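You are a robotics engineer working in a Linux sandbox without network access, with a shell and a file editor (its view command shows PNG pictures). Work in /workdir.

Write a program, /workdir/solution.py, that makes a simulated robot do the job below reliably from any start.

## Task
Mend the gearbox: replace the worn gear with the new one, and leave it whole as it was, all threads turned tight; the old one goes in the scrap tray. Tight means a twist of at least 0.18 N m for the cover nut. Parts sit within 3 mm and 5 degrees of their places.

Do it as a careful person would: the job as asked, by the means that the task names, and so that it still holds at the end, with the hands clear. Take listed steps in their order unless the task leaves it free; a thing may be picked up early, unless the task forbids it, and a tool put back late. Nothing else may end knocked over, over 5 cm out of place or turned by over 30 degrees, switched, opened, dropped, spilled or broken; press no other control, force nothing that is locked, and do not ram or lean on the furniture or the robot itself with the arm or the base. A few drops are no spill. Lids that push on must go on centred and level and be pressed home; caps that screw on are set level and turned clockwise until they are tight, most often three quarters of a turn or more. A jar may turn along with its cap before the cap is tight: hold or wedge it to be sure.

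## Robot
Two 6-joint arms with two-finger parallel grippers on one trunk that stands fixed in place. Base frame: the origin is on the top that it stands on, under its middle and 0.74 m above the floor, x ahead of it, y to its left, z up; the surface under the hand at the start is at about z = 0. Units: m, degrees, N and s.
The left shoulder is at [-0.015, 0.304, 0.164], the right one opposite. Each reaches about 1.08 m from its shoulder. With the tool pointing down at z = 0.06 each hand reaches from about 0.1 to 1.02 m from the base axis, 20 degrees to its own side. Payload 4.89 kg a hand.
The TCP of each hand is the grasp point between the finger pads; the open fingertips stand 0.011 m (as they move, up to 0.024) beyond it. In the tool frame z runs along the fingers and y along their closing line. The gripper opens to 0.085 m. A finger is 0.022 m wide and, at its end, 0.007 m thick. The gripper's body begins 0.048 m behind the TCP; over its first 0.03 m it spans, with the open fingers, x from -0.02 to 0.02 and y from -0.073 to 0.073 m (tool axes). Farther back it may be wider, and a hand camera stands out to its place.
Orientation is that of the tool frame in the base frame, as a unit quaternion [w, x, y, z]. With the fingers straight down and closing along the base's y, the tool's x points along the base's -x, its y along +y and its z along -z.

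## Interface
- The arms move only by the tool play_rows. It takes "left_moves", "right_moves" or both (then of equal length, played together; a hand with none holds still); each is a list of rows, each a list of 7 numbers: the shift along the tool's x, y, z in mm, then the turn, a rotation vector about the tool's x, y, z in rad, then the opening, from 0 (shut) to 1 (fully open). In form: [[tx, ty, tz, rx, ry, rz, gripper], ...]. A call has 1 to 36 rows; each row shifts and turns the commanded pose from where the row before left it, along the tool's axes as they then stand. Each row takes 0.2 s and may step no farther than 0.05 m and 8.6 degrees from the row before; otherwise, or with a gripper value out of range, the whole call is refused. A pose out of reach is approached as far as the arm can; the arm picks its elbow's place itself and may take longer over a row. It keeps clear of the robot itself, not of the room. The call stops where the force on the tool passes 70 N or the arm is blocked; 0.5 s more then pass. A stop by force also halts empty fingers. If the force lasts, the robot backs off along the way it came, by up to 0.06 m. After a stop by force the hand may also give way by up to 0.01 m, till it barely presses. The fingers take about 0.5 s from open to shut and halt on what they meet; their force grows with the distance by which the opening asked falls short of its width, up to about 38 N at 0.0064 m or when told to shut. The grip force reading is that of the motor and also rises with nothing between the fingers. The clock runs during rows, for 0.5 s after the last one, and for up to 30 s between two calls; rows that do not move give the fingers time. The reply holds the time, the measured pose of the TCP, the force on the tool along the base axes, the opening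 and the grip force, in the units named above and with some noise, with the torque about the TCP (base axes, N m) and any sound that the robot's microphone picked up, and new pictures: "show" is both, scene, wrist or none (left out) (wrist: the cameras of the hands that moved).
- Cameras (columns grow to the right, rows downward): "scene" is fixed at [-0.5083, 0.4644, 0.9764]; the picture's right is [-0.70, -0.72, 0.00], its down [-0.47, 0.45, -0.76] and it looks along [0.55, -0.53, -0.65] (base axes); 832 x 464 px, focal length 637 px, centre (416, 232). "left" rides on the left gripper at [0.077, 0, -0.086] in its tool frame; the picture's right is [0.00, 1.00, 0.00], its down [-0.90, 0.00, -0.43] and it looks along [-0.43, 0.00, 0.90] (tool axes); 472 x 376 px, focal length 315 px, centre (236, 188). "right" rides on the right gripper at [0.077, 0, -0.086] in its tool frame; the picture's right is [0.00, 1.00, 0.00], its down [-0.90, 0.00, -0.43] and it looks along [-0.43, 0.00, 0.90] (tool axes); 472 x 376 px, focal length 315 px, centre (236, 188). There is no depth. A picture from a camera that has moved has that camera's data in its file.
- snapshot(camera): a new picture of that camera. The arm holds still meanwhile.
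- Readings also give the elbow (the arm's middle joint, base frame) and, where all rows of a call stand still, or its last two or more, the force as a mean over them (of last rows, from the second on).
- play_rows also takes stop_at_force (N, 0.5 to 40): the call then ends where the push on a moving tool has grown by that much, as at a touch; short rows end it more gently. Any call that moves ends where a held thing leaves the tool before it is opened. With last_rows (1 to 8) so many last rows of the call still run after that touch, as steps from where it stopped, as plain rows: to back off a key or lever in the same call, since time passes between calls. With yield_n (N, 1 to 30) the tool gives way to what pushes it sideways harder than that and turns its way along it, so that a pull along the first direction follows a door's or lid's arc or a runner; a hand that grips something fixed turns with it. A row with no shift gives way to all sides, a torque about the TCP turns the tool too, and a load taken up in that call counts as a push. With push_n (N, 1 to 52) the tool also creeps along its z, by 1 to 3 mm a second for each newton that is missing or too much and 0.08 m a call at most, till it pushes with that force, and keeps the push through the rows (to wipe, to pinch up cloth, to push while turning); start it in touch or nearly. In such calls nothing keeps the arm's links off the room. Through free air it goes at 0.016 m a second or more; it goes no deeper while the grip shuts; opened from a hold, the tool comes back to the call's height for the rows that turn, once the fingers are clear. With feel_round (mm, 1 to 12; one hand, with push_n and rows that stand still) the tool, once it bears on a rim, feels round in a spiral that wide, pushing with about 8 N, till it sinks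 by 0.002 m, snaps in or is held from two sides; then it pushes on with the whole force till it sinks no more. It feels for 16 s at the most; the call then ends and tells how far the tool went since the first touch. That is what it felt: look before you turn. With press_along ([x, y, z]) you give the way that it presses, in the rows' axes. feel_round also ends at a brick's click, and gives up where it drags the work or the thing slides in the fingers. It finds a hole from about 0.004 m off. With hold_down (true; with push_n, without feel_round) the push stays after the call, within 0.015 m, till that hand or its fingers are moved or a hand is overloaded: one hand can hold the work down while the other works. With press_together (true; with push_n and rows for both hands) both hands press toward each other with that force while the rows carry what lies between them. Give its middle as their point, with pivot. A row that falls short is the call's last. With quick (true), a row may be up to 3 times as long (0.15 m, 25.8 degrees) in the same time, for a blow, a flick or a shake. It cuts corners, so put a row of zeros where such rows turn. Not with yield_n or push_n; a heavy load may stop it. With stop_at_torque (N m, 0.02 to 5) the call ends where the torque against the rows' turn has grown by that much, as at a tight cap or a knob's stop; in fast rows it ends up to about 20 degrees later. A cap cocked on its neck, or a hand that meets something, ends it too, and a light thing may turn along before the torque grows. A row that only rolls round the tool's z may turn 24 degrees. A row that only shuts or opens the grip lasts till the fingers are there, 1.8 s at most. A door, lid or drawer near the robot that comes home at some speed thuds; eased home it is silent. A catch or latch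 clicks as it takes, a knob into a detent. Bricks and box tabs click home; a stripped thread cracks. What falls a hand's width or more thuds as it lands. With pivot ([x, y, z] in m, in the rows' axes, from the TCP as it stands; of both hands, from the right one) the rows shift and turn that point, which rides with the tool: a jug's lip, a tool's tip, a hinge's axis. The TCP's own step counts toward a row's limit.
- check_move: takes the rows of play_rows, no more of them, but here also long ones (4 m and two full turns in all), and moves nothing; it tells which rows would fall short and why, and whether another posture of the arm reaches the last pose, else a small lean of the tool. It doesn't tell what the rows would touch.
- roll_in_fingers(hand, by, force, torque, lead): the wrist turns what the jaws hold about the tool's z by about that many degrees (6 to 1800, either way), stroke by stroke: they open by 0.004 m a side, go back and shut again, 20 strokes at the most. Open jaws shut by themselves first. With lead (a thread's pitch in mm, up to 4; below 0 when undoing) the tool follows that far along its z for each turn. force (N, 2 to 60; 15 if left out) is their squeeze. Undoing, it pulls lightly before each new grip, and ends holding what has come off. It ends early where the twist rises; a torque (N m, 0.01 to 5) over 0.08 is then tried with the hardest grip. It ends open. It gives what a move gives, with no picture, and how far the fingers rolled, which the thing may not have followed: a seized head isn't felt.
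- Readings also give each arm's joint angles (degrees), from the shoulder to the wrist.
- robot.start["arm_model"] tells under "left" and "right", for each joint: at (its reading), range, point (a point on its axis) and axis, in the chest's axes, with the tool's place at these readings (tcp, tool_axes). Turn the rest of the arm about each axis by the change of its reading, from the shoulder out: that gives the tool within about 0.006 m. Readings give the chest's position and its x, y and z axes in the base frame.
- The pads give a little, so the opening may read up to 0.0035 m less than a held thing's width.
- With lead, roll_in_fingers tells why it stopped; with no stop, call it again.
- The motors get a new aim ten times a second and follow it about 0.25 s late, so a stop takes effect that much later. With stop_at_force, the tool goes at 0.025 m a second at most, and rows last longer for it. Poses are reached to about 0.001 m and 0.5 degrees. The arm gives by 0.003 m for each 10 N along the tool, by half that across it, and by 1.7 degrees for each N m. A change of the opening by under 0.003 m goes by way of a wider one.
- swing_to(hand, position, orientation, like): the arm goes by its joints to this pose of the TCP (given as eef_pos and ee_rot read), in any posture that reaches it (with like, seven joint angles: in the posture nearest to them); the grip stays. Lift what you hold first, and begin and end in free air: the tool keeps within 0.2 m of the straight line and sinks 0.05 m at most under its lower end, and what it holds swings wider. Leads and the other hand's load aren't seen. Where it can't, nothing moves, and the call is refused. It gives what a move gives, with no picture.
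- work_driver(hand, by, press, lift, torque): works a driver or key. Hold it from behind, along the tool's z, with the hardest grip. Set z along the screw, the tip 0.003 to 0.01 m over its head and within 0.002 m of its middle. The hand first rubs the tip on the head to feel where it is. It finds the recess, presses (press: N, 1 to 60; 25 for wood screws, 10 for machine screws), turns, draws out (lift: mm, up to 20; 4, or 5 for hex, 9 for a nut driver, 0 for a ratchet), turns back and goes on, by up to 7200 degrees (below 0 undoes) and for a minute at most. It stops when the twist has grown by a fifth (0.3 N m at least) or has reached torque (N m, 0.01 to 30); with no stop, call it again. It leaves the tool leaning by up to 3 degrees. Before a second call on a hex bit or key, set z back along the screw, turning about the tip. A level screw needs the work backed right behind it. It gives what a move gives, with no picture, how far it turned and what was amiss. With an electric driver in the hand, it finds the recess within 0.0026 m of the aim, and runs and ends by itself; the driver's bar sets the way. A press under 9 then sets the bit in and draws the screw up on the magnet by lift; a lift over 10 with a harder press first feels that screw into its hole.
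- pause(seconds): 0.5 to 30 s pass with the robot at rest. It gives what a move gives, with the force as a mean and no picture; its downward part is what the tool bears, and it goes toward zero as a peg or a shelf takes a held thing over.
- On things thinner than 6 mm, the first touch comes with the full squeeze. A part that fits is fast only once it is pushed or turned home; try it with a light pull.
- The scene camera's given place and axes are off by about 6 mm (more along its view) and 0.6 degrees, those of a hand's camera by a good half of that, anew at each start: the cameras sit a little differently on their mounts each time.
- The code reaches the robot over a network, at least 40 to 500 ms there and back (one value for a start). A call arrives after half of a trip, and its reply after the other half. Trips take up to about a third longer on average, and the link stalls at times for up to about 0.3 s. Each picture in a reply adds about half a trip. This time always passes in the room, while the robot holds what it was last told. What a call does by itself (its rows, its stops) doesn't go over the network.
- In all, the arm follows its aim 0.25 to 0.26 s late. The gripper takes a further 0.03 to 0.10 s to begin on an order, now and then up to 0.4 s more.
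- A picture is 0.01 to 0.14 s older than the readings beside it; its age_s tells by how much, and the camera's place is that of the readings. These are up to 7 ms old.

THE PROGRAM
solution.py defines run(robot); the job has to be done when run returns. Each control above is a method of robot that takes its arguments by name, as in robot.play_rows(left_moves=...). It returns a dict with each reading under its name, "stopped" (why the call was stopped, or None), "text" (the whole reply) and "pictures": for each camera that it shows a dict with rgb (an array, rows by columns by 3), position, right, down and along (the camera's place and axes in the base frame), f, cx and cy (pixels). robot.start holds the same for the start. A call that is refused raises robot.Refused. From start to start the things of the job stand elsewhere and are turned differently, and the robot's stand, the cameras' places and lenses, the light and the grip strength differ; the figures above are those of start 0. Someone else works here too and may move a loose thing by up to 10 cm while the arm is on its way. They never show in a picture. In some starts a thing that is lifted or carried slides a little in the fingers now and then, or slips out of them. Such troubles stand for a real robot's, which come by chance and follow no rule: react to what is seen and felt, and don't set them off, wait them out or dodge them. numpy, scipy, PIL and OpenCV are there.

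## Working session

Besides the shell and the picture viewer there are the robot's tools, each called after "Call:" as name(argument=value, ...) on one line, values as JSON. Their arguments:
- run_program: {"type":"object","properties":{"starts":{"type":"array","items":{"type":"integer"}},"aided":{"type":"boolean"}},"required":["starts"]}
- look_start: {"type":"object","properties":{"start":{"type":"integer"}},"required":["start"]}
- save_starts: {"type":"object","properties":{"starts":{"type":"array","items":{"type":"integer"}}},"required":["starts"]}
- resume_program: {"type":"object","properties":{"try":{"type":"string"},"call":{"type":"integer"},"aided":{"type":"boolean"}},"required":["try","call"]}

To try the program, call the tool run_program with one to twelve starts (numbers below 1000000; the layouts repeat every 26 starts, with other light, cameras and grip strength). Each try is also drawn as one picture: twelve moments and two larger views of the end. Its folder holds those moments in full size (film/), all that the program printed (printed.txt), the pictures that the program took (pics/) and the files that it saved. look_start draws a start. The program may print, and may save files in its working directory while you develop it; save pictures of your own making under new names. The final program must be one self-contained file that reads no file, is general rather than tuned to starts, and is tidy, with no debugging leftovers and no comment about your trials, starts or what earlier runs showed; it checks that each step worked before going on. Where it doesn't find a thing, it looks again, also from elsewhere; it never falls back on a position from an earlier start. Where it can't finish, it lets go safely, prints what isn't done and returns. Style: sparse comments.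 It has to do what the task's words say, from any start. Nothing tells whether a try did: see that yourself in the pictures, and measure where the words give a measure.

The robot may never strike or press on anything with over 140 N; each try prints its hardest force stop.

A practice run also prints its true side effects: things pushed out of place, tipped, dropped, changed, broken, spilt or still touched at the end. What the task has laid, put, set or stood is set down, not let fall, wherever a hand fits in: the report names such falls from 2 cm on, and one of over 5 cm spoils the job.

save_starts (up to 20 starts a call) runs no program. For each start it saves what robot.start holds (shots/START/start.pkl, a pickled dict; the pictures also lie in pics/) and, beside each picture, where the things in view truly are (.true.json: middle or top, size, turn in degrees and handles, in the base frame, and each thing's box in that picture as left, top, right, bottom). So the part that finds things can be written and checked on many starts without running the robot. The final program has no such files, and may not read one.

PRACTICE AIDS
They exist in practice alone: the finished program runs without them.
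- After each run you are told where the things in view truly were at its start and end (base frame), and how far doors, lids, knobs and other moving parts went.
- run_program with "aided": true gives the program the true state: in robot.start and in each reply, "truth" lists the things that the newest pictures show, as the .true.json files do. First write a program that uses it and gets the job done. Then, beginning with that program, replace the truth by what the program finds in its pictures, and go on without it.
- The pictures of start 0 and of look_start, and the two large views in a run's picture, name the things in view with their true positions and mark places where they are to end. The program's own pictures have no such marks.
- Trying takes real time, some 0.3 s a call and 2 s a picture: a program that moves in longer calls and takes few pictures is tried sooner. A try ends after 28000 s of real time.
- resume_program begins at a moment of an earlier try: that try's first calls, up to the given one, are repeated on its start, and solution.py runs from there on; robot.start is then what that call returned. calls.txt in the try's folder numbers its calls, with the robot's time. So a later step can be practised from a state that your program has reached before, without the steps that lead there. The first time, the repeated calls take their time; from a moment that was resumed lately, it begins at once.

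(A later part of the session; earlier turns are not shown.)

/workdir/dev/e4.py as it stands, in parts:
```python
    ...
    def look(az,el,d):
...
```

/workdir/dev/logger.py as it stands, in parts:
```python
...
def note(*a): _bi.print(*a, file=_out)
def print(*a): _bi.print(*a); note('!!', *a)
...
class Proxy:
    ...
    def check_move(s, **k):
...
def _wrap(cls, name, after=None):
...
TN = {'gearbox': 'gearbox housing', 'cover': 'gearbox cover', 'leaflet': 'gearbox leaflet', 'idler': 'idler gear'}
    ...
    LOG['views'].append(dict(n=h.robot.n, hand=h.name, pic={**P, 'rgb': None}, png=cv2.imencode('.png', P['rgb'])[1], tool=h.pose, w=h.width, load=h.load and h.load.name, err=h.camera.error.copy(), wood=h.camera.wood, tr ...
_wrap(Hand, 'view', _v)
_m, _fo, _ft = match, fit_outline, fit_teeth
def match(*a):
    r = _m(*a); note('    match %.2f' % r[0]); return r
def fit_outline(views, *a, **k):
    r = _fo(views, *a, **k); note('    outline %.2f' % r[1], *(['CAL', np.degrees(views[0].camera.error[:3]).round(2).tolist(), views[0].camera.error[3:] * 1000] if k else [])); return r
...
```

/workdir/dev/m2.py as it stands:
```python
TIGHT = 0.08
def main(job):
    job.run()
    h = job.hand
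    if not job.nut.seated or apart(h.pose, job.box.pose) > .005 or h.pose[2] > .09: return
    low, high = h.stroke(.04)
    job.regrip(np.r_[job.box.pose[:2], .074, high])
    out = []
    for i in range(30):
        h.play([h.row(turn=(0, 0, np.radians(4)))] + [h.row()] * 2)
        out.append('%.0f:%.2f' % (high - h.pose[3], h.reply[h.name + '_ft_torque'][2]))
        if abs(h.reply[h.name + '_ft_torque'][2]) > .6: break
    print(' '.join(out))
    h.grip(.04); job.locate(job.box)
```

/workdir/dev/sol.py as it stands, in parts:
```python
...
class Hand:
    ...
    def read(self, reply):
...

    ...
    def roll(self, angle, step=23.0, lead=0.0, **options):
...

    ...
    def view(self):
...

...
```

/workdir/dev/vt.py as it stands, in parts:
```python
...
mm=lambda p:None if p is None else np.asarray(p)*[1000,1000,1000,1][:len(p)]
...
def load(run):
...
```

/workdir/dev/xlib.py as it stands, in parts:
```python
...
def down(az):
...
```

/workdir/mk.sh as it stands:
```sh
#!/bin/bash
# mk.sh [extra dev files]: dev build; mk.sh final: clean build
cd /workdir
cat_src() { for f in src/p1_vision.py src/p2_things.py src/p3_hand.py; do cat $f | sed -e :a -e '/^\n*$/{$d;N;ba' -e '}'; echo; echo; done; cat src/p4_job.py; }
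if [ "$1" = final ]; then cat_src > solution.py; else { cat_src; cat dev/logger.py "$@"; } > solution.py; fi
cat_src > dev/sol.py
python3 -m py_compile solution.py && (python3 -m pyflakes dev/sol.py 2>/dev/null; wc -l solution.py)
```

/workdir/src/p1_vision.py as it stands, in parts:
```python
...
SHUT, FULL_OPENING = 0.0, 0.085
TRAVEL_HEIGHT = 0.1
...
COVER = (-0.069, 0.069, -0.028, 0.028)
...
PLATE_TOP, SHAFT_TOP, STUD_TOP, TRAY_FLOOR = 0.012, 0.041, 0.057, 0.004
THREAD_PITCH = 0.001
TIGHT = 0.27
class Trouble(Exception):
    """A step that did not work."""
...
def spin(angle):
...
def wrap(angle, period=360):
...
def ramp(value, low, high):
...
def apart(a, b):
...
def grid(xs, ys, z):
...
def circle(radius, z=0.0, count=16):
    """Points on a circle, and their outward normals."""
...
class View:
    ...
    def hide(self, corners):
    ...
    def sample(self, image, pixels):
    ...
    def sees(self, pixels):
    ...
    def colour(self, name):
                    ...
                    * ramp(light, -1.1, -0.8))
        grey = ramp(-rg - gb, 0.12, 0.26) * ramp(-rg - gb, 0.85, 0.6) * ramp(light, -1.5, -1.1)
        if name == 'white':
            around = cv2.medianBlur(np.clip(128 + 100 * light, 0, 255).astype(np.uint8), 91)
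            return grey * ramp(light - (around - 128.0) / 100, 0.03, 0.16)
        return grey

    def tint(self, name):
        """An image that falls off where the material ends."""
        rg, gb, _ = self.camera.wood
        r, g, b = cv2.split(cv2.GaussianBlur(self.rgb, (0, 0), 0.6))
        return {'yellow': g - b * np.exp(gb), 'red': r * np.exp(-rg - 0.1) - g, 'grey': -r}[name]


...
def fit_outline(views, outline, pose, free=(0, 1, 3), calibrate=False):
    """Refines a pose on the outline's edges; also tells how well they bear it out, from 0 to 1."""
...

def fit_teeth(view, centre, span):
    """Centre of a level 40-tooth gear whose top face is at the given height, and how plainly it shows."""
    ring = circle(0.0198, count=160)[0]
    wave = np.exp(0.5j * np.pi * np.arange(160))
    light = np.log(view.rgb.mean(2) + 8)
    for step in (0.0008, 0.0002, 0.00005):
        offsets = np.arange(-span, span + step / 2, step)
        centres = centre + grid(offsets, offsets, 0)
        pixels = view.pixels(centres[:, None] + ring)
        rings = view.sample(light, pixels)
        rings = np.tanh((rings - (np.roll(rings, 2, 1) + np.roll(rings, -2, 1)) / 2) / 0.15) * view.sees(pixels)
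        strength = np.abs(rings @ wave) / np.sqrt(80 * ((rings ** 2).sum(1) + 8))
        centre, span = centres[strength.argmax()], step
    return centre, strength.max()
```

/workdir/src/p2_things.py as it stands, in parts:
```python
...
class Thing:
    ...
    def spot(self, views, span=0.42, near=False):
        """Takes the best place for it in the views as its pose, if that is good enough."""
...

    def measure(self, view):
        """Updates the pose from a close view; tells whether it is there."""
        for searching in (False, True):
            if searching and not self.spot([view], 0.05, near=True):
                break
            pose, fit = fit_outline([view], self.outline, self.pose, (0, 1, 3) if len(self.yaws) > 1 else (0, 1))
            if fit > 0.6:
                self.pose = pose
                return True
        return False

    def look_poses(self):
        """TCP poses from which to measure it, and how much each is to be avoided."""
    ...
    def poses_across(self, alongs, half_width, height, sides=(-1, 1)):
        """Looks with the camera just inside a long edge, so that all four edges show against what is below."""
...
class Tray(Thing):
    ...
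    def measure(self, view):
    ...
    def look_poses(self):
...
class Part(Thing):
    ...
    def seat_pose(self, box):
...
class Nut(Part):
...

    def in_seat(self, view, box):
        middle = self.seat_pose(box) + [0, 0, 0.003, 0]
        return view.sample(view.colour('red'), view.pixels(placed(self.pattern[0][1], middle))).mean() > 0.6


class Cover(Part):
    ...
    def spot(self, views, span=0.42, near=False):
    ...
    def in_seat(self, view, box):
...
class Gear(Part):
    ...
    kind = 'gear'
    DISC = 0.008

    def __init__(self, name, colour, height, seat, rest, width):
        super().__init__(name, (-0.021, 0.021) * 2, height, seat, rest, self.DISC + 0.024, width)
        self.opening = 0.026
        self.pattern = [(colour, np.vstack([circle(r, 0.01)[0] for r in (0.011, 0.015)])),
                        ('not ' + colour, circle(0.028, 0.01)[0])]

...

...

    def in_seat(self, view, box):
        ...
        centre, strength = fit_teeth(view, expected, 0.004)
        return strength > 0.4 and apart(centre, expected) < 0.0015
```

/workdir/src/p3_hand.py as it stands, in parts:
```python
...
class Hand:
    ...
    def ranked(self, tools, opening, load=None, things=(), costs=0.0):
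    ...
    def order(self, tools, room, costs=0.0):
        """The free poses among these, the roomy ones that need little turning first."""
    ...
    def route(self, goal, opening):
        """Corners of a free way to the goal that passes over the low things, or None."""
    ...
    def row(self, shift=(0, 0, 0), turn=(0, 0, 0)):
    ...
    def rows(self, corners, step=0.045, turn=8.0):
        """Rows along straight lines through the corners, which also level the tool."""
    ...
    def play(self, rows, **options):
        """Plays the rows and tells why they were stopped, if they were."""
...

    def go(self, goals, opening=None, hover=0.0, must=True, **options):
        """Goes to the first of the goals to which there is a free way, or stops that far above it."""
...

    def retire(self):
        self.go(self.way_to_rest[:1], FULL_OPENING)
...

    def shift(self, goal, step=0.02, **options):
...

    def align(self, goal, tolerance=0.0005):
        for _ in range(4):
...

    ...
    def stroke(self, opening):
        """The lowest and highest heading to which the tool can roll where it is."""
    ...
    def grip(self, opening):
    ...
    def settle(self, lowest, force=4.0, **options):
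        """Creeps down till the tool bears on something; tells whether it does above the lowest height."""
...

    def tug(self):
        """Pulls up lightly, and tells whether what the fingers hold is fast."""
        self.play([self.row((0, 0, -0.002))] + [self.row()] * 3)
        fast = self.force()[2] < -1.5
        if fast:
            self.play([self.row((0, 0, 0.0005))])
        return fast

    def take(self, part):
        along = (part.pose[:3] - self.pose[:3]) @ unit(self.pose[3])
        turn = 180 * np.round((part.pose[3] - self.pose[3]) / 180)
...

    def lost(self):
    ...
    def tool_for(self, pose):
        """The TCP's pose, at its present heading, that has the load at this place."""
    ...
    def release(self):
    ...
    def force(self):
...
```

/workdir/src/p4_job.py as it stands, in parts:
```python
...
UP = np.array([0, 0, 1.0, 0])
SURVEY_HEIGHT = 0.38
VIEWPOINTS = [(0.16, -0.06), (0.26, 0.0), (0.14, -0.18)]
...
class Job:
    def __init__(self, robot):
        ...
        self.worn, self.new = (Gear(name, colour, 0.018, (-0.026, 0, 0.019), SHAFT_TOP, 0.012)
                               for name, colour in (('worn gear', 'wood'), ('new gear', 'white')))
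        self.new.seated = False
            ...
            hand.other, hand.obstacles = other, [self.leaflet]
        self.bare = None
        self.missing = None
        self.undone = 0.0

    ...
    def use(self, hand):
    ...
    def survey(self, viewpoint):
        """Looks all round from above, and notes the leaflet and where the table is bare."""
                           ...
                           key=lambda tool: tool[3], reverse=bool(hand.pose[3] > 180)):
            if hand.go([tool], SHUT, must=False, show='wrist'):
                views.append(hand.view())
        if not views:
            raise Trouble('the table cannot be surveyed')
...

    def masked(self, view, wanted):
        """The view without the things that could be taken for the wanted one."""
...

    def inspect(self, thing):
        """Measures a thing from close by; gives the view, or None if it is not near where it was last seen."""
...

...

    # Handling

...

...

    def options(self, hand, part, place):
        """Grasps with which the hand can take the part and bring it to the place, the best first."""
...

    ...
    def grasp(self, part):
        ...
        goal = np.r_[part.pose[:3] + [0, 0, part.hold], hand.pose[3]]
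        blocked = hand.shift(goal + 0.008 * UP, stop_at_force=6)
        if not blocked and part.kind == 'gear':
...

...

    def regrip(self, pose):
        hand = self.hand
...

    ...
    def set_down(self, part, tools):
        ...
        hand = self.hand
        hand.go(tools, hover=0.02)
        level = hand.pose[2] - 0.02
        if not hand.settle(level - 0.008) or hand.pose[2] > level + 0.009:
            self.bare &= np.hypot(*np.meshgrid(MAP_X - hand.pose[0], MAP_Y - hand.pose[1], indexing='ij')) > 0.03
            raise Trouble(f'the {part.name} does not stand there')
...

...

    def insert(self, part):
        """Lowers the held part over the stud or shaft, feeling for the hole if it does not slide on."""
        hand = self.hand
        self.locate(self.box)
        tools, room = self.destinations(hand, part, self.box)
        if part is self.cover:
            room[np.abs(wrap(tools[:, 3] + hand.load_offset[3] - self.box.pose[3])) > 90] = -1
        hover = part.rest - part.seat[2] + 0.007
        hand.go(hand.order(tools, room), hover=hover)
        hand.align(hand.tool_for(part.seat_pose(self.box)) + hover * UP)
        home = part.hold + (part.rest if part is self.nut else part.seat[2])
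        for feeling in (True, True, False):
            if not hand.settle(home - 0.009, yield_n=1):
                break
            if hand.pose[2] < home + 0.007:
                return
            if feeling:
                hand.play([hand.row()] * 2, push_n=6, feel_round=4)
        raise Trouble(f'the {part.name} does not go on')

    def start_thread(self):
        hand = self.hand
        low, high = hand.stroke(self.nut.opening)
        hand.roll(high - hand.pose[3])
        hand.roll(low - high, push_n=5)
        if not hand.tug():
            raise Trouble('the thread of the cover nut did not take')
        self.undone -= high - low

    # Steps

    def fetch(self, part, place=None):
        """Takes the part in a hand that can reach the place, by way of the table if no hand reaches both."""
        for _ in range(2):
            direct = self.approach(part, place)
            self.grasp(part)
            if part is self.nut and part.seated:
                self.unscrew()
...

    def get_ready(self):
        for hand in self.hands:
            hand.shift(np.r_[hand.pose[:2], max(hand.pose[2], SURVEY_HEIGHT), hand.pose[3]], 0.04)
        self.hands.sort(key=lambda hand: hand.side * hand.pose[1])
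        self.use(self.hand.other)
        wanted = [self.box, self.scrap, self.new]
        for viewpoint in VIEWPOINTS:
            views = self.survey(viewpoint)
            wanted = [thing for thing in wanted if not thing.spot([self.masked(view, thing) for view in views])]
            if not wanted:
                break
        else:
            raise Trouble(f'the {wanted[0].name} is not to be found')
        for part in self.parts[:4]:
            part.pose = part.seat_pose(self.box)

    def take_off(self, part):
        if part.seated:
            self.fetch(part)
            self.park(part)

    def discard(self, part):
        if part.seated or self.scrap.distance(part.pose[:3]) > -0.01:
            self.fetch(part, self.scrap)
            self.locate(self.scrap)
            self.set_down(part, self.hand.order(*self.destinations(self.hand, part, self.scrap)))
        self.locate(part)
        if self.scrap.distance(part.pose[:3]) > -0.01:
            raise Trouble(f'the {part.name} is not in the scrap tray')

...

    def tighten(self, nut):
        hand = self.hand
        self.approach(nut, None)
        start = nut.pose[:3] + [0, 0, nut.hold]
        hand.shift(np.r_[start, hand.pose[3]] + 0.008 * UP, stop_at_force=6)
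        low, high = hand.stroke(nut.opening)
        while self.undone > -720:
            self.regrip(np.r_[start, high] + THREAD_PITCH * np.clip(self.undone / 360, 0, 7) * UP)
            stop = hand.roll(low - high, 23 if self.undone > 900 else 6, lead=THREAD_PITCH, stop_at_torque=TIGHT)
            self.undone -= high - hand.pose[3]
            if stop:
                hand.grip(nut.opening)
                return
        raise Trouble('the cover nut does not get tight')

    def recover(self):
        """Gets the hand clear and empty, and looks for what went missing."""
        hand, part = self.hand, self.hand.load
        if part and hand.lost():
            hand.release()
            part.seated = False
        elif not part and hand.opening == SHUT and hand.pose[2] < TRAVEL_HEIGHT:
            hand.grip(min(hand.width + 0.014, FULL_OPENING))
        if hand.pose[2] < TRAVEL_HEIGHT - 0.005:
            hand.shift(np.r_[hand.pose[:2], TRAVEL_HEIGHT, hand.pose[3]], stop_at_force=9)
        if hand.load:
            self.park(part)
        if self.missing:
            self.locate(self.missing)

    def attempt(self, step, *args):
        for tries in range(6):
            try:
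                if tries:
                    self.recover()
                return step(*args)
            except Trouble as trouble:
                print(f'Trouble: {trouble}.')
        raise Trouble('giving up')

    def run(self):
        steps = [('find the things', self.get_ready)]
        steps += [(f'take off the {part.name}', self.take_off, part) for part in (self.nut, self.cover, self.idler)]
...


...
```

```bash
cd /workdir; python3 - <<'EOF'
p='src/p1_vision.py'; s=open(p).read()
s=s.replace('''        return {'yellow': g - b * np.exp(gb), 'red': r * np.exp(-rg - 0.1) - g, 'grey': -r}[name]
''','''        if name == 'grey':
            return 60 * np.log(b + 8) - 90 * np.log(r + 8)
        return g - b * np.exp(gb) if name == 'yellow' else r * np.exp(-rg - 0.1) - g
''')
open(p,'w').write(s)
EOF
./mk.sh dev/m2.py; cd dev; cat > t19.py <<'EOF'
from vt import *
def ft(view, centre, span, light, R=.0198):
    ring = circle(R, count=160)[0]
    wave = np.exp(0.5j * np.pi * np.arange(160))
    for step in (0.0008, 0.0002, 0.00005):
        offsets = np.arange(-span, span + step / 2, step)
        centres = centre + grid(offsets, offsets, 0)
        pixels = view.pixels(centres[:, None] + ring)
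        rings = view.sample(light, pixels)
        rings = np.tanh((rings - (np.roll(rings, 2, 1) + np.roll(rings, -2, 1)) / 2) / 0.15) * view.sees(pixels)
        strength = np.abs(rings @ wave) / np.sqrt(80 * ((rings ** 2).sum(1) + 8))
        centre, span = centres[strength.argmax()], step
    return centre, strength.max()
cases=[('016_start27',170,(.040,.115,.008),'idler'),('016_start27',172,(.040,.115,.008),'idler'),('016_start27',197,(.1348,.0833,.036),'idler seat'),('016_start27',109,(.1348,.0833,.036),'idler seat'),('016_start27',168,(.137,.1093,.027),'new seat'),('016_start27',127,(.137,.1093,.027),'worn seat'),('016_start27',146,(.140,-.116,.012),'worn'),('016_start27',148,(.235,.166,.008),'new'),
 ('016_start46',188,(.124,.031,.008),'idler'),('016_start46',190,(.124,.031,.008),'idler'),('016_start46',213,(.058,.056,.008),'idler'),('016_start46',251,(.2243,-.0357,.036),'idler seat'),('016_start46',253,(.2243,-.0357,.036),'idler seat'),('016_start46',107,(.2243,-.0357,.036),'idler seat'),('016_start46',186,(.2243,-.0097,.027),'new seat'),('016_start46',139,(.2243,-.0097,.027),'worn seat'),('016_start46',201,(.124,.031,.008),'none'),('016_start46',203,(.124,.031,.008),'none'),('016_start33',106,(.1239,.0242,.036),'idler seat')]
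C={}
for run,n,c,t in cases:
    if run not in C: C[run]=load(run)[1]
    v=[v for v in C[run] if v.n==n][0]; L=np.log(v.rgb+8); o=[]
    for light in (np.log(v.rgb.mean(2)+8),L[...,0],L[...,2],L[...,0]-L[...,2]):
        q,s=ft(v,np.array(c),.03 if t=='none' else .006,light); o.append('%5.1f %5.1f s%.2f'%(*mm(q-c)[:2],s))
    print(run[4:],n,' | '.join(o),t)
EOF
python3 t19.py
```

```text
1208 solution.py
start27 170  -0.4  -0.8 s0.57 |   0.3   0.6 s0.59 |   0.8   0.0 s0.85 |   0.5  -0.3 s0.97 idler
start27 172  -0.3  -1.2 s0.59 |  -0.3  -0.3 s0.67 |   0.9  -0.2 s0.84 |   0.5  -0.4 s0.97 idler
start27 197  -2.1  -3.5 s0.45 |  -0.4   2.0 s0.51 |   0.3   0.1 s0.67 |   0.1   0.0 s0.97 idler seat
start27 109  -0.3   1.2 s0.68 |  -0.5   1.2 s0.61 |  -0.2   0.6 s0.73 |  -0.3   0.5 s0.97 idler seat
start27 168   0.0   0.0 s0.96 |   0.0   0.0 s0.95 |   0.0   0.0 s0.97 |   0.0   0.0 s0.97 new seat
start27 127   0.2   0.4 s0.85 |   0.2   0.4 s0.84 |   0.2   0.4 s0.84 |   0.2   0.4 s0.84 worn seat
start27 146   0.0   0.4 s0.84 |   0.0   0.4 s0.85 |   0.0   0.4 s0.81 |  -0.3   0.4 s0.81 worn
start27 148  -0.0   0.5 s0.90 |  -0.0   0.5 s0.91 |  -0.0   0.5 s0.88 |  -0.0   0.5 s0.88 new
start46 188   0.0  -1.3 s0.68 |  -0.4  -0.4 s0.70 |   0.4  -0.5 s0.70 |   0.1  -0.3 s0.97 idler
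start46 190   0.4  -1.3 s0.67 |  -0.5  -0.5 s0.84 |   0.4  -0.7 s0.72 |   0.0  -0.4 s0.97 idler
start46 213  -1.0  -4.8 s0.59 |  -0.3   0.1 s0.71 |  -0.4  -5.2 s0.58 |  -0.1  -0.3 s0.97 idler
start46 251  -0.4  -0.7 s0.66 |  -0.1  -0.6 s0.69 |   0.5   0.1 s0.61 |  -0.2   0.1 s0.93 idler seat
start46 253  -0.6  -0.8 s0.67 |  -0.5  -0.7 s0.75 |   0.0  -0.1 s0.62 |  -0.4   0.1 s0.92 idler seat
start46 107  -0.5   1.3 s0.66 |  -0.5   1.3 s0.62 |  -0.1   0.5 s0.85 |  -0.3   0.3 s0.96 idler seat
start46 186  -0.1   0.3 s0.98 |  -0.1   0.3 s0.98 |  -0.1   0.3 s0.98 |  -0.2   0.3 s0.97 new seat
start46 139  -0.4   0.8 s0.82 |  -0.4   0.9 s0.79 |  -0.3   0.8 s0.87 |  -0.3   0.8 s0.86 worn seat
start46 201  30.2 -13.3 s0.16 |  30.2 -13.3 s0.15 |  18.2 -26.7 s0.19 |  26.4 -11.6 s0.18 none
start46 203 -29.4   3.6 s0.17 | -29.4   3.6 s0.16 | -29.3   3.6 s0.18 |   7.6  25.9 s0.13 none
start33 106  -0.6   0.1 s0.83 |  -0.6   0.3 s0.71 |  -0.6   0.1 s0.83 |  -0.6   0.1 s0.88 idler seat
```

```bash
cd /workdir/dev; cat > t20.py <<'EOF'
from vt import *
np.set_printoptions(precision=2)
import glob
for run in sorted(glob.glob('../runs/01[456]_*')):
    run=run.split('/')[-1]
    try: d,V=load(run)
    except Exception as e: continue
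    out={}
    for v in V:
        for t in v.e['truth'] or []:
            if t['name'] in('worn gear','new gear','idler gear') and v.e['load'] is None:
                c=np.r_[t['centre'][:2],t['foot_top_z'][0]+.008]; px=v.pixels(c+circle(.015)[0]); po=v.pixels(c+circle(.03)[0])
                if t['name']!='idler gear' and c[2]>.02 and 'idler gear' in [x['name'] for x in v.e['truth'] if x['centre' if 'centre' in x else 'top'][2]>.03]: continue
                if v.sees(px).all():
                    L=np.array([np.median(v.sample(v.logs[...,k],px)) for k in range(3)])-v.camera.wood
                    out.setdefault(t['name'],[]).append(L)
    print(run[4:],' '.join('%s %s..%s'%(k[:4],np.min(x,0),np.max(x,0)) for k,x in sorted(out.items())))
EOF
python3 t20.py
```

```text
start28 new  [-0.11 -0.2   0.11]..[-0.11 -0.2   0.21]
start32 new  [-0.13 -0.23  0.41]..[-0.12 -0.23  0.43]
start33 new  [-0.13 -0.23  0.2 ]..[-0.12 -0.22  0.33]
start35 new  [-0.11 -0.22  0.29]..[-0.1  -0.22  0.36]
start36 
start42 new  [-0.11 -0.19  0.04]..[-0.1  -0.19  0.2 ]
start45 new  [-0.12 -0.22  0.38]..[-0.12 -0.21  0.43]
start47 new  [-0.12 -0.21  0.23]..[-0.12 -0.2   0.3 ]
start33 new  [-0.13 -0.23  0.27]..[-0.12 -0.22  0.53]
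start46 idle [-0.54 -0.77 -1.44]..[-0.38 -0.56 -0.79] new  [-0.11 -0.2   0.11]..[-0.1  -0.19  0.2 ]
start27 idle [-0.31 -0.6  -0.62]..[-0.28 -0.57 -0.48] new  [-0.11 -0.22 -0.36]..[0.12 0.83 0.31] worn [ 0.09  0.14 -0.62]..[ 0.1   0.2  -0.54]
start33 idle [-0.41 -0.71 -1.02]..[-0.25 -0.53 -0.46] new  [-0.13 -0.23  0.2 ]..[-0.13 -0.23  0.37] worn [ 0.05  0.16 -0.48]..[ 0.08  0.21 -0.21]
start46 idle [-0.65 -0.84 -1.43]..[-0.27 -0.53 -0.27] new  [-0.12 -0.21 -0.49]..[0.02 0.09 0.44] worn [ 0.08  0.16 -0.58]..[ 0.12  0.26 -0.28]
```

```bash
cd /workdir; python3 - <<'EOF'
def sub(s,a,b):
    assert a in s, a
    return s.replace(a,b)
def between(s,a,b,new):
    i=s.index(a); k=s.index(b,i) if b else len(s)
    return s[:i]+new+s[k:]
p='src/p1_vision.py'; s=open(p).read()
s=between(s,"        grey = ramp(-rg - gb, 0.12","    def tint",'''        grey = ramp(-rg - gb, 0.12, 0.26) * ramp(-rg - gb, 0.85, 0.6) * ramp(light, -1.5, -1.1)
        if name == 'grey':
            return grey
        around = (cv2.medianBlur(np.clip(128 + 100 * light, 0, 255).astype(np.uint8), 91) - 128.0) / 100
        if name == 'white':
            return grey * ramp(light - around, 0.03, 0.16)
        return ramp(rg + gb, 0.1, 0.18) * ramp(rg + gb, 0.55, 0.42) * ramp(around - light, 0.05, 0.18)

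''')
s=between(s,"def fit_teeth",None,'''def fit_teeth(view, centre, span):
    """Centre of a level 40-tooth gear whose top face is at the given height, and how plainly it shows."""
    ring = circle(0.0198, count=160)[0]
    wave = np.exp(0.5j * np.pi * np.arange(160))
    r, g, b = cv2.split(np.log(view.rgb + 8))
    for step in (0.0008, 0.0002, 0.00005):
        offsets = np.arange(-span, span + step / 2, step)
        centres = centre + grid(offsets, offsets, 0)
        pixels = view.pixels(centres[:, None] + ring)
        seen, strength = view.sees(pixels), 0
        for image in (g, r - b):
            rings = view.sample(image, pixels)
            rings = np.tanh((rings - (np.roll(rings, 2, 1) + np.roll(rings, -2, 1)) / 2) / 0.15) * seen
            strength = np.maximum(strength, np.abs(rings @ wave) / np.sqrt(80 * ((rings ** 2).sum(1) + 8)))
        centre, span = centres[strength.argmax()], step
    return centre, strength.max()
''')
s=sub(s,"THREAD_PITCH = 0.001","THREAD_START, THREAD_PITCH = 0.053, 0.001")
open(p,'w').write(s)

p='src/p2_things.py'; s=open(p).read()
s=sub(s,'''            if fit > 0.6:
                self.pose = pose''','''            if fit > 0.5:
                self.pose = pose''')
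s=sub(s,'''    def __init__(self, name, colour, height, seat, rest, width):
        super().__init__(name, (-0.021, 0.021) * 2, height, seat, rest, self.DISC + 0.024, width)
        self.opening = 0.026
''','''    COOLNESS = {'blue': 1.0, 'white': 0.35, 'brown': -0.25}

    def __init__(self, name, colour, height, seat, rest, width):
        super().__init__(name, (-0.021, 0.021) * 2, height, seat, rest, self.DISC + 0.024, width)
        self.opening, self.coolness = 0.026, self.COOLNESS[colour]
''')
s=sub(s,"    DISC = 0.008\n\n    COOL","    DISC = 0.008\n    COOL")
s=between(s,"    def measure(self, view):\n        centre, strength = fit_teeth","    def in_seat(self, view, box):\n        expected = self.seat_pose(box)[:3]",'''    def measure(self, view):
        coolness = view.camera.wood[:2].sum() - view.logs[..., 0] - view.logs[..., 1]
        for span in (0.015, 0.07):
            centre, strength = fit_teeth(view, np.r_[self.pose[:2], 0.01], span)
            face = np.median(view.sample(coolness, view.pixels(centre + circle(0.014)[0])))
            if strength > 0.5 and abs(min(face, 1.0) - self.coolness) < 0.3:
                self.pose = np.r_[centre[:2], 0, 0]
                return True
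        return False

''')
s=sub(s,"return strength > 0.4 and apart(centre, expected) < 0.0015","return strength > 0.6 and apart(centre, expected) < 0.002")
open(p,'w').write(s)

p='src/p3_hand.py'; s=open(p).read()
s=between(s,"    def go(self","    def retire",'''    def go(self, goals, opening=None, must=True, **options):
        """Goes to the first goal to which there is a free way, but no lower than the travel height; gives that goal."""
        if self.resting:
            self.play(self.rows(self.way_to_rest[-2::-1]))
            self.resting = False
        opening = self.opening if opening is None else opening
        for goal in goals[:8]:
            corners = self.route(goal, max(opening, self.width))
            if corners is None:
                continue
            if 'fall short' in self.robot.check_move(**{self.name + '_moves': self.rows(corners, 1.0, 60)})['text']:
                continue
            corners[-1, 2] = max(goal[2], TRAVEL_HEIGHT)
            step = 0.03 if self.load else 0.045
            rise = self.rows(corners[:1], step) if corners[0, 2] > self.pose[2] else []
            self.opening = opening
            stop = self.play(rise + self.rows(corners, step)[len(rise):] + [self.row()], **options)
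            if stop or np.linalg.norm(self.pose[:3] - corners[-1, :3]) > 0.008:
                raise Trouble(f'the {self.name} hand did not get there ({stop})')
            return goal
        if must:
            raise Trouble(f'the {self.name} hand has no free way')
        return None

''')
s=sub(s,'''    def align(self''','''    def lower(self, goal):
        if self.shift(goal, stop_at_force=6):
            raise Trouble(f'something is in the way of the {self.name} hand')

    def rise(self, height):
        """Goes straight up with a light pull at most; tells whether it got there."""
        return self.pose[2] > height - 0.003 or not self.shift(np.r_[self.pose[:2], height, self.pose[3]], stop_at_force=9)

    def align(self''')
s=between(s,"    def tug(self)","    def take(",'''    def tug(self):
        """Pulls up lightly, and tells whether what the fingers hold is fast."""
        level = self.pose[2]
        for _ in range(4):
            self.play([self.row((0, 0, -0.0018))] + [self.row()] * 3)
            if self.force()[2] < -1.5 or self.pose[2] > level + 0.0013:
                break
        return self.force()[2] < -1.5

''')
open(p,'w').write(s)

p='src/p4_job.py'; s=open(p).read()
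s=sub(s,"(('worn gear', 'wood'),","(('worn gear', 'brown'),")
s=sub(s,"        self.bare = None\n","        self.Refused = robot.Refused\n        self.bare = None\n")
s=sub(s,"            if hand.go([tool], SHUT, must=False, show='wrist'):\n                views.append(hand.view())\n","            if hand.go([tool], SHUT, must=False, show='wrist') is not None:\n                views.append(hand.view())\n")
s=between(s,"    def inspect(self","    # Handling",'''    def look(self, tools, costs, avoid=None):
        """A view from the best of these poses, leaving out those near a heading; None if none is free."""
        hand = self.hand
        opening = hand.opening if hand.load else FULL_OPENING
        if avoid is not None:
            costs = costs + 6 * ramp(np.abs(wrap(tools[:, 3] - avoid)), 150, 0)
        tools = hand.ranked(tools, max(opening, hand.width), hand.load, costs=costs)
        return None if hand.go(tools, opening, must=False, show='wrist') is None else hand.view()

    def inspect(self, thing):
        """Measures a thing from close by; gives the view, or None if it is not near where it was last seen."""
        missed = None
        for _ in range(4):
            before, view = thing.pose.copy(), self.look(*thing.look_poses(), missed)
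            if view is None:
                break
            if not thing.measure(self.masked(view, thing)):
                if missed is not None:
                    break
                missed = view.heading
            elif apart(before, thing.pose) < 0.012 and abs(wrap(thing.pose[3] - before[3])) < 10:
                return view
        return None

    def search(self, thing):
        """Surveys the table and inspects the likeliest places; gives the view of the thing, or None."""
        for viewpoint in VIEWPOINTS:
            views = [self.masked(view, thing) for view in self.survey(viewpoint)]
            for _ in range(3):
                if not thing.spot(views):
                    break
                for view in views:
                    view.hide(thing.corners(thing.pose))
                if view := self.inspect(thing):
                    return view
        return None

    def locate(self, thing):
        """Measures a thing, searching for it if need be; gives the view of it."""
        view = self.inspect(thing) or (None if self.hand.load else self.search(thing))
        if view is None:
            self.missing.append(thing)
            raise Trouble(f'the {thing.name} is not to be found')
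        for part in self.parts:
            if part.seated:
                part.pose = part.seat_pose(self.box)
        return view

    def calibrate(self):
        """Finds how the camera sits on its mount from views of the cover's outline from both sides."""
        box, camera, views = self.box, self.hand.camera, []
        first = 1 if wrap(self.hand.pose[3] - box.pose[3]) > 0 else -1
        for side, rise in ((first, 0), (first, 0.08), (-first, 0.08), (-first, 0)):
            if view := self.look(*box.poses_across([-rise / 2, rise / 2], COVER[3], 0.14 + rise, [side])):
                views.append(view)
        if len(views) > 2 and box.spot(views, 0.03, near=True):
            pose, fit = fit_outline(views, box.outline, box.pose, calibrate=True)
            if fit > 0.7:
                box.pose, camera.calibrated = pose, True
                return
        camera.error = np.zeros(6)
        raise Trouble(f'the {self.hand.name} camera could not be checked')

''')
s=sub(s,"        self.missing = None\n        self.undone","        self.missing = []\n        self.undone")
s=between(s,"    def options(self","    def regrip",'''    def choose(self, hand, part, tools, room, at_seat):
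        """The free poses, best first; in the gearbox the fingers keep clear of the next gear's shaft."""
        askew = np.abs(wrap(tools[:, 3] - self.box.pose[3], 180)) / 30
        return hand.order(tools, room, askew if at_seat and part.kind == 'gear' else 0.0)

    def options(self, hand, part, place):
        """Grasps with which the hand can take the part and bring it to the place, the best first."""
        tools, room = self.grasps(hand, part, part.pose, part.seated)
        if place is not None:
            there = self.destinations(hand, part, place)[1]
            room = np.minimum(room, there if part is self.cover else there.max())
        return self.choose(hand, part, tools, room, part.seated)

    def approach(self, part, place):
        """Brings a hand that can do it over the measured part; tells whether it can also reach the place."""
        for _ in range(3):
            able = [(hand, goal) for goal in (place, None) for hand in self.hands if self.options(hand, part, goal)]
            hand, goal = able[0] if able else (self.hand, None)
            self.use(hand)
            self.locate(self.box if part.seated else part)
            if tools := self.options(hand, part, goal):
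                hand.go(tools, part.opening)
                return goal is place
        raise Trouble(f'the {part.name} is out of reach')

    def grasp(self, part):
        hand = self.hand
        goal = np.r_[part.pose[:3] + [0, 0, part.hold], hand.pose[3]]
        hand.lower(goal + 0.008 * UP)
        if part.kind == 'gear':
            hand.align(goal + 0.008 * UP)
            hand.settle(goal[2] - 0.004, 3)
        else:
            hand.align(goal)
        hand.grip(SHUT)
        if abs(hand.width - part.width + 0.001) > 0.004:
            raise Trouble(f'the fingers missed the {part.name}')

    def lift(self, part):
        hand = self.hand
        hand.take(part)
        if not hand.rise(hand.pose[2] + (part.rest - part.seat[2] + 0.005 if part.seated else 0.01)):
            hand.release()
            raise Trouble(f'the {part.name} does not come off')
        part.seated = False

''')
s=between(s,"        hand.go(tools, hover=0.02)","            self.bare &=",'''        goal = hand.go(tools)
        if hand.shift(goal + 0.012 * UP, stop_at_force=6) or not hand.settle(goal[2] - 0.008):
''')
s=between(s,"    def insert(self","    # Steps",'''    def insert(self, part):
        """Lowers the held part over the stud or shaft, feeling for the hole if it does not slide on."""
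        hand = self.hand
        self.locate(self.box)
        tools, room = self.destinations(hand, part, self.box)
        if part is self.cover:
            room[np.abs(wrap(tools[:, 3] + hand.load_offset[3] - self.box.pose[3])) > 90] = -1
        if part is self.nut:
            room[tools[:, 3] < np.percentile(tools[room > 0, 3], 80)] = -1
        hand.go(self.choose(hand, part, tools, room, True))
        above = hand.tool_for(part.seat_pose(self.box)) + (part.rest - part.seat[2] + 0.007) * UP
        hand.lower(above)
        hand.align(above)
        home, slack = (THREAD_START, 0.0025) if part is self.nut else (part.seat[2], 0.006)
        for feeling in (True, True, False):
            if not hand.settle(home + part.hold - 0.008, yield_n=1):
                break
            if hand.pose[2] < home + part.hold + slack:
                return
            if feeling:
                hand.play([hand.row()] * 2, push_n=6, feel_round=4)
        raise Trouble(f'the {part.name} does not go on')

    def start_thread(self):
        hand = self.hand
        low, high = hand.stroke(self.nut.opening)
        for _ in range(3):
            begin = hand.pose.copy()
            hand.roll(low - begin[3], push_n=5)
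            self.undone -= begin[3] - low
            if hand.tug():
                return
            hand.settle(begin[2] - 0.003)
            self.regrip(np.r_[begin[:3], high])
        raise Trouble('the thread of the cover nut did not take')

''')
s=between(s,"    def get_ready","    def take_off",'''    def get_ready(self):
        for hand in self.hands:
            if not hand.camera.wood is not None:
                hand.shift(np.r_[hand.pose[:2], max(hand.pose[2], SURVEY_HEIGHT), hand.pose[3]], 0.04)
        self.hands.sort(key=lambda hand: hand.side * hand.pose[1])
        self.use(self.hand.other)

    def find_things(self):
        wanted = [self.box, self.scrap, self.new]
        for viewpoint in VIEWPOINTS:
            views = self.survey(viewpoint)
            wanted = [thing for thing in wanted if not thing.spot([self.masked(view, thing) for view in views])
                      and (thing.pose is None or thing is self.box)]
            if not wanted:
                break
        else:
            raise Trouble(f'the {wanted[0].name} is not to be found')
        for part in self.parts[:4]:
            part.pose = part.seat_pose(self.box)

    def check_cameras(self):
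        for hand in list(self.hands):
            if not hand.camera.calibrated:
                self.use(hand)
                self.find_things()
                self.calibrate()

''')
s=sub(s,'''            if not hand.camera.wood is not None:
                hand.shift''','''            hand.shift''')
s=sub(s,'''            self.set_down(part, self.hand.order(*self.destinations(self.hand, part, self.scrap)))
        self.locate(part)
''','''            self.set_down(part, self.hand.order(*self.destinations(self.hand, part, self.scrap)))
        self.locate(self.scrap)
        self.locate(part)
''')
s=between(s,"    def tighten","    def attempt",'''    def tighten(self, nut):
        hand = self.hand
        self.approach(nut, None)
        start = nut.pose[:3] + [0, 0, nut.hold]
        hand.lower(np.r_[start, hand.pose[3]] + 0.008 * UP)
        low, high = hand.stroke(nut.opening)
        while self.undone > -720:
            self.regrip(np.r_[start, high] + THREAD_PITCH * np.clip(self.undone / 360, 0, 7) * UP)
            stop = hand.roll(low - high, 23 if self.undone > 900 else 6, lead=THREAD_PITCH, stop_at_torque=TIGHT)
            self.undone -= high - hand.pose[3]
            if stop:
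                hand.grip(nut.opening)
                return
        raise Trouble('the cover nut does not get tight')

    def clear_hand(self):
        """Gets the hand empty and up, with what it held set down."""
        hand, part = self.hand, self.hand.load
        if part and (hand.lost() or not hand.rise(TRAVEL_HEIGHT)):
            hand.release()
            self.missing.append(part)
        elif not part and hand.opening == SHUT and hand.pose[2] < TRAVEL_HEIGHT:
            hand.grip(min(hand.width + 0.014, FULL_OPENING))
        if not hand.rise(TRAVEL_HEIGHT):
            raise Trouble(f'the {hand.name} hand is caught')
        if hand.load:
            self.park(part)

    def recover(self):
        """Clears the hand and looks for what went missing; a part may have slid back into its seat."""
        self.clear_hand()
        while self.missing:
            thing = self.missing.pop()
            if isinstance(thing, Part):
                view = self.look(*self.box.look_poses()) if apart(thing.pose, self.box.pose) < 0.12 else None
                thing.seated = view is not None and thing.in_seat(view, self.box)
            self.locate(self.box if thing in self.parts and thing.seated else thing)

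''')
s=sub(s,"            except Trouble as trouble:","            except (Trouble, self.Refused) as trouble:")
s=sub(s,"        steps = [('find the things', self.get_ready)]","        steps = [('get the arms ready', self.get_ready), ('find the things', self.check_cameras)]")
open(p,'w').write(s)

p='dev/logger.py'; s=open(p).read()
s=sub(s,"_wrap(Hand, 'view', _v)","""_wrap(Hand, 'view', _v)
def _held(h, v):
    T = h.load and next((t for t in h.reply.get('truth') or [] if t['name'] == TN.get(h.load.name, h.load.name)), None)
    if T: note('  > held', h.load.name, mm(spin(h.pose[3]).T @ (np.array(T['centre']) - h.pose[:3]) + [0, 0, h.load.hold - h.load.height / 2]), 'tilt', T['tilt'], 'model', mm(h.load_offset[:2]))
_wrap(Hand, 'view', _held)""")
open(p,'w').write(s)
EOF
./mk.sh dev/m2.py; sed -n '/def get_ready/,/def take_off/p' src/p4_job.py
```

```text
1263 solution.py
    def get_ready(self):
        for hand in self.hands:
            hand.shift(np.r_[hand.pose[:2], max(hand.pose[2], SURVEY_HEIGHT), hand.pose[3]], 0.04)
        self.hands.sort(key=lambda hand: hand.side * hand.pose[1])
        self.use(self.hand.other)

    def find_things(self):
        wanted = [self.box, self.scrap, self.new]
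        for viewpoint in VIEWPOINTS:
            views = self.survey(viewpoint)
            wanted = [thing for thing in wanted if not thing.spot([self.masked(view, thing) for view in views])
                      and (thing.pose is None or thing is self.box)]
            if not wanted:
                break
        else:
            raise Trouble(f'the {wanted[0].name} is not to be found')
        for part in self.parts[:4]:
            part.pose = part.seat_pose(self.box)

    def check_cameras(self):
        for hand in list(self.hands):
            if not hand.camera.calibrated:
                self.use(hand)
                self.find_things()
                self.calibrate()

    def take_off(self, part):
```

Call:
run_program(starts=[46,33,27,54], aided=true)

```text
start 46: the program ran to its end; ended at 622 s after 375 calls; force stops 0; side effects: none; picture: runs/017_start46/film.png
truly, at the start (base frame, m): gearbox housing middle [0.224, -0.017, 0.029], turned -89.0 degrees; new gear middle [0.09, 0.208, 0.009], turned 118.0 degrees; gearbox cover middle [0.224, -0.035, 0.04], turned -89.0 degrees; cover nut middle [0.224, -0.035, 0.054], turned -89.0 degrees; scrap tray top [0.187, -0.21, 0.004], turned -92.0 degrees; gearbox leaflet middle [0.444, -0.025, 0.133], turned -99.0 degrees; white jack plug middle [0.538, 0.411, 0.006], turned -90.0 degrees; red jack plug middle [0.538, -0.431, 0.006], turned -90.0 degrees; yellow jack plug middle [0.538, 0.441, 0.006], turned -90.0 degrees; green jack plug middle [0.538, -0.459, 0.006], turned -90.0 degrees; blue jack plug middle [0.538, 0.471, 0.006], turned -90.0 degrees; white patch lead middle [0.385, 0.41, 0.003]; yellow patch lead middle [0.385, 0.44, 0.003]; red patch lead middle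 [0.385, -0.43, 0.003]; green patch lead middle [0.385, -0.46, 0.003]; blue patch lead middle [0.385, 0.47, 0.003]
truly, at the end (base frame, m): gearbox housing middle [0.224, -0.017, 0.029], turned -94.0 degrees; gearbox cover middle [0.223, -0.035, 0.039], turned -94.0 degrees; cover nut middle [0.223, -0.035, 0.054], turned 73.0 degrees; worn gear middle [0.187, -0.212, 0.013], turned -90.0 degrees; scrap tray top [0.187, -0.21, 0.004], turned -92.0 degrees; gearbox leaflet middle [0.444, -0.025, 0.133], turned -99.0 degrees; scrap tray middle [0.187, -0.21, 0.006], turned -92.0 degrees; spares tray middle [0.184, 0.183, 0.006], turned -77.0 degrees; red jack plug middle [0.232, -0.431, 0.006], turned -90.0 degrees; red patch lead middle [0.385, -0.43, 0.003]; green jack plug middle [0.232, -0.459, 0.006], turned -90.0 degrees; green patch lead middle [0.385, -0.46, 0.003]
Trouble: the fingers missed the cover.
The gearbox is mended.
4:0.06 8:-0.01 12:0.10 16:0.11 20:0.05 24:0.12 28:0.00 32:-0.12 35:0.14 40:0.13 43:0.16 47:0.28 51:0.25 55:0.39 59:0.41 63:0.32 67:0.40 71:0.35 75:0.34 79:0.37 83:0.36 87:0.29 91:0.20 96:0.19 99:0.12 104:0.08 108:-0.04 111:0.09 115:0.43 119:0.36
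clock 622.2 calls 375 cpu 30

start 33: the program ran to its end; ended at 574 s after 346 calls; force stops 0; side effects: none; picture: runs/017_start33/film.png
truly, at the start (base frame, m): gearbox housing middle [0.129, 0.007, 0.029], turned 107.0 degrees; new gear middle [0.016, -0.241, 0.013], turned 102.0 degrees; gearbox cover middle [0.124, 0.024, 0.04], turned 107.0 degrees; cover nut middle [0.124, 0.024, 0.054], turned 107.0 degrees; scrap tray top [0.023, 0.227, 0.004], turned 114.0 degrees
truly, at the end (base frame, m): gearbox housing middle [0.129, 0.006, 0.029], turned 105.0 degrees; new gear middle [0.131, -0.002, 0.028], turned 27.0 degrees; idler gear middle [0.124, 0.023, 0.035], turned -103.0 degrees; gearbox cover middle [0.125, 0.023, 0.039], turned 105.0 degrees; cover nut middle [0.125, 0.023, 0.054], turned -121.0 degrees; worn gear middle [0.021, 0.231, 0.013], turned 105.0 degrees; scrap tray top [0.023, 0.228, 0.004], turned 114.0 degrees; scrap tray middle [0.023, 0.228, 0.006], turned 114.0 degrees; spares tray middle [0.038, -0.199, 0.006], turned 92.0 degrees; gearbox leaflet middle [-0.231, -0.011, 0.133], turned 91.0 degrees
The gearbox is mended.
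4:0.08 8:0.05 12:0.13 16:0.02 20:0.12 23:0.24 28:0.23 31:0.29 36:0.37 39:0.36 43:0.42 47:0.51 51:0.37 55:0.44 59:0.38 63:0.34 68:0.24 71:0.25 75:0.16 80:0.13 84:0.04 88:0.05 92:-0.07 96:0.08 99:0.36 103:0.43 107:0.30 111:0.31 115:0.40 119:0.36
clock 573.8 calls 346 cpu 28

start 27: the program ran to its end; ended at 620 s after 327 calls; force stops 1, the hardest at 70 N; side effects: none; picture: runs/017_start27/film.png
truly, at the start (base frame, m): gearbox housing middle [0.137, 0.1, 0.029], turned -95.0 degrees; new gear middle [0.235, 0.166, 0.009], turned 54.0 degrees; gearbox cover middle [0.136, 0.082, 0.04], turned -95.0 degrees; cover nut middle [0.136, 0.082, 0.054], turned -95.0 degrees; scrap tray top [0.14, -0.117, 0.004], turned -101.0 degrees; blue patch lead middle [0.385, 0.57, 0.003]; yellow patch lead middle [0.385, 0.54, 0.003]; gearbox leaflet middle [0.415, 0.062, 0.133], turned -100.0 degrees; white patch lead middle [0.385, 0.51, 0.003]; blue jack plug middle [0.538, 0.571, 0.006], turned -90.0 degrees; yellow jack plug middle [0.538, 0.541, 0.006], turned -90.0 degrees; white jack plug middle [0.538, 0.511, 0.006], turned -90.0 degrees; spares tray middle [0.189, 0.318, 0.006], turned -84.0 degrees
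truly, at the end (base frame, m): gearbox housing middle [0.141, 0.103, 0.029], turned -110.0 degrees; new gear middle [0.144, 0.111, 0.028], turned -12.0 degrees; idler gear middle [0.135, 0.086, 0.035], turned -27.0 degrees; gearbox cover middle [0.135, 0.086, 0.039], turned -110.0 degrees; cover nut middle [0.135, 0.086, 0.054], turned -84.0 degrees; worn gear middle [0.136, -0.117, 0.013], turned -91.0 degrees; scrap tray top [0.14, -0.118, 0.004], turned -101.0 degrees; scrap tray middle [0.14, -0.118, 0.006], turned -101.0 degrees; spares tray middle [0.189, 0.318, 0.006], turned -84.0 degrees; gearbox leaflet middle [0.415, 0.062, 0.133], turned -100.0 degrees
The gearbox is mended.
4:0.05 8:0.07 12:0.10 16:0.11 20:0.17 23:0.18 28:0.17 31:0.22 35:0.32 39:0.30 43:0.32 47:0.37 51:0.30 55:0.42 59:0.35 63:0.31 67:0.29 72:0.30 75:0.17 79:0.21 84:0.09 88:0.04 92:-0.04 96:0.23 99:0.34 103:0.46 107:0.24 111:0.37 116:0.20 119:0.19
clock 619.3 calls 327 cpu 25

start 54: the program ran to its end; ended at 606 s after 363 calls; force stops 0; side effects: none; picture: runs/017_start54/film.png
truly, at the start (base frame, m): gearbox housing middle [0.174, -0.006, 0.029], turned -99.0 degrees; new gear middle [0.057, 0.234, 0.009], turned 166.0 degrees; gearbox cover middle [0.171, -0.024, 0.04], turned -99.0 degrees; cover nut middle [0.171, -0.024, 0.054], turned -99.0 degrees; worn gear middle [0.175, 0.002, 0.028], turned -99.0 degrees; scrap tray top [0.163, -0.227, 0.004], turned -119.0 degrees; red jack plug middle [0.538, -0.431, 0.006], turned -90.0 degrees; green jack plug middle [0.538, -0.459, 0.006], turned -90.0 degrees; white jack plug middle [0.538, 0.411, 0.006], turned -90.0 degrees; red patch lead middle [0.385, -0.43, 0.003]; gearbox leaflet middle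 [0.421, -0.036, 0.133], turned -78.0 degrees; yellow jack plug middle [0.538, 0.441, 0.006], turned -90.0 degrees; green patch lead middle [0.385, -0.46, 0.003]; white patch lead middle [0.385, 0.41, 0.003]
truly, at the end (base frame, m): gearbox housing middle [0.182, -0.009, 0.029], turned -135.0 degrees; new gear middle [0.188, -0.003, 0.028], turned -153.0 degrees; gearbox cover middle [0.17, -0.022, 0.039], turned -135.0 degrees; cover nut middle [0.17, -0.022, 0.054], turned 8.0 degrees; worn gear middle [0.162, -0.232, 0.013], turned -105.0 degrees; scrap tray top [0.163, -0.227, 0.004], turned -119.0 degrees; spares tray middle [0.143, 0.191, 0.006], turned -90.0 degrees; scrap tray middle [0.163, -0.227, 0.006], turned -119.0 degrees; gearbox leaflet middle [0.441, -0.092, 0.133], turned -80.0 degrees
LEAN 225 the right forearm leant on something, up to 70 N | hardest press of base, trunk or arm so far: 70 N | stops so far: 1 | 
Trouble: something is in the way of the right hand.
LEAN 232 the right forearm leant on something, up to 5 N | hardest press of base, trunk or arm so far: 70 N | stops so far: 1
The gearbox is mended.
4:0.04 8:0.02 12:-0.05 16:-0.02 20:0.14 24:0.14 28:0.21 32:0.15 36:0.23 39:0.28 44:0.16 48:0.32 52:0.16 55:0.35 60:0.21 64:0.22 68:0.43 72:0.45 76:0.29 79:0.43 83:0.47 88:0.28 92:0.35 95:0.31 100:0.36 104:0.27 107:0.30 111:0.45 116:0.36 120:0.32
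clock 606.3 calls 363 cpu 28
```

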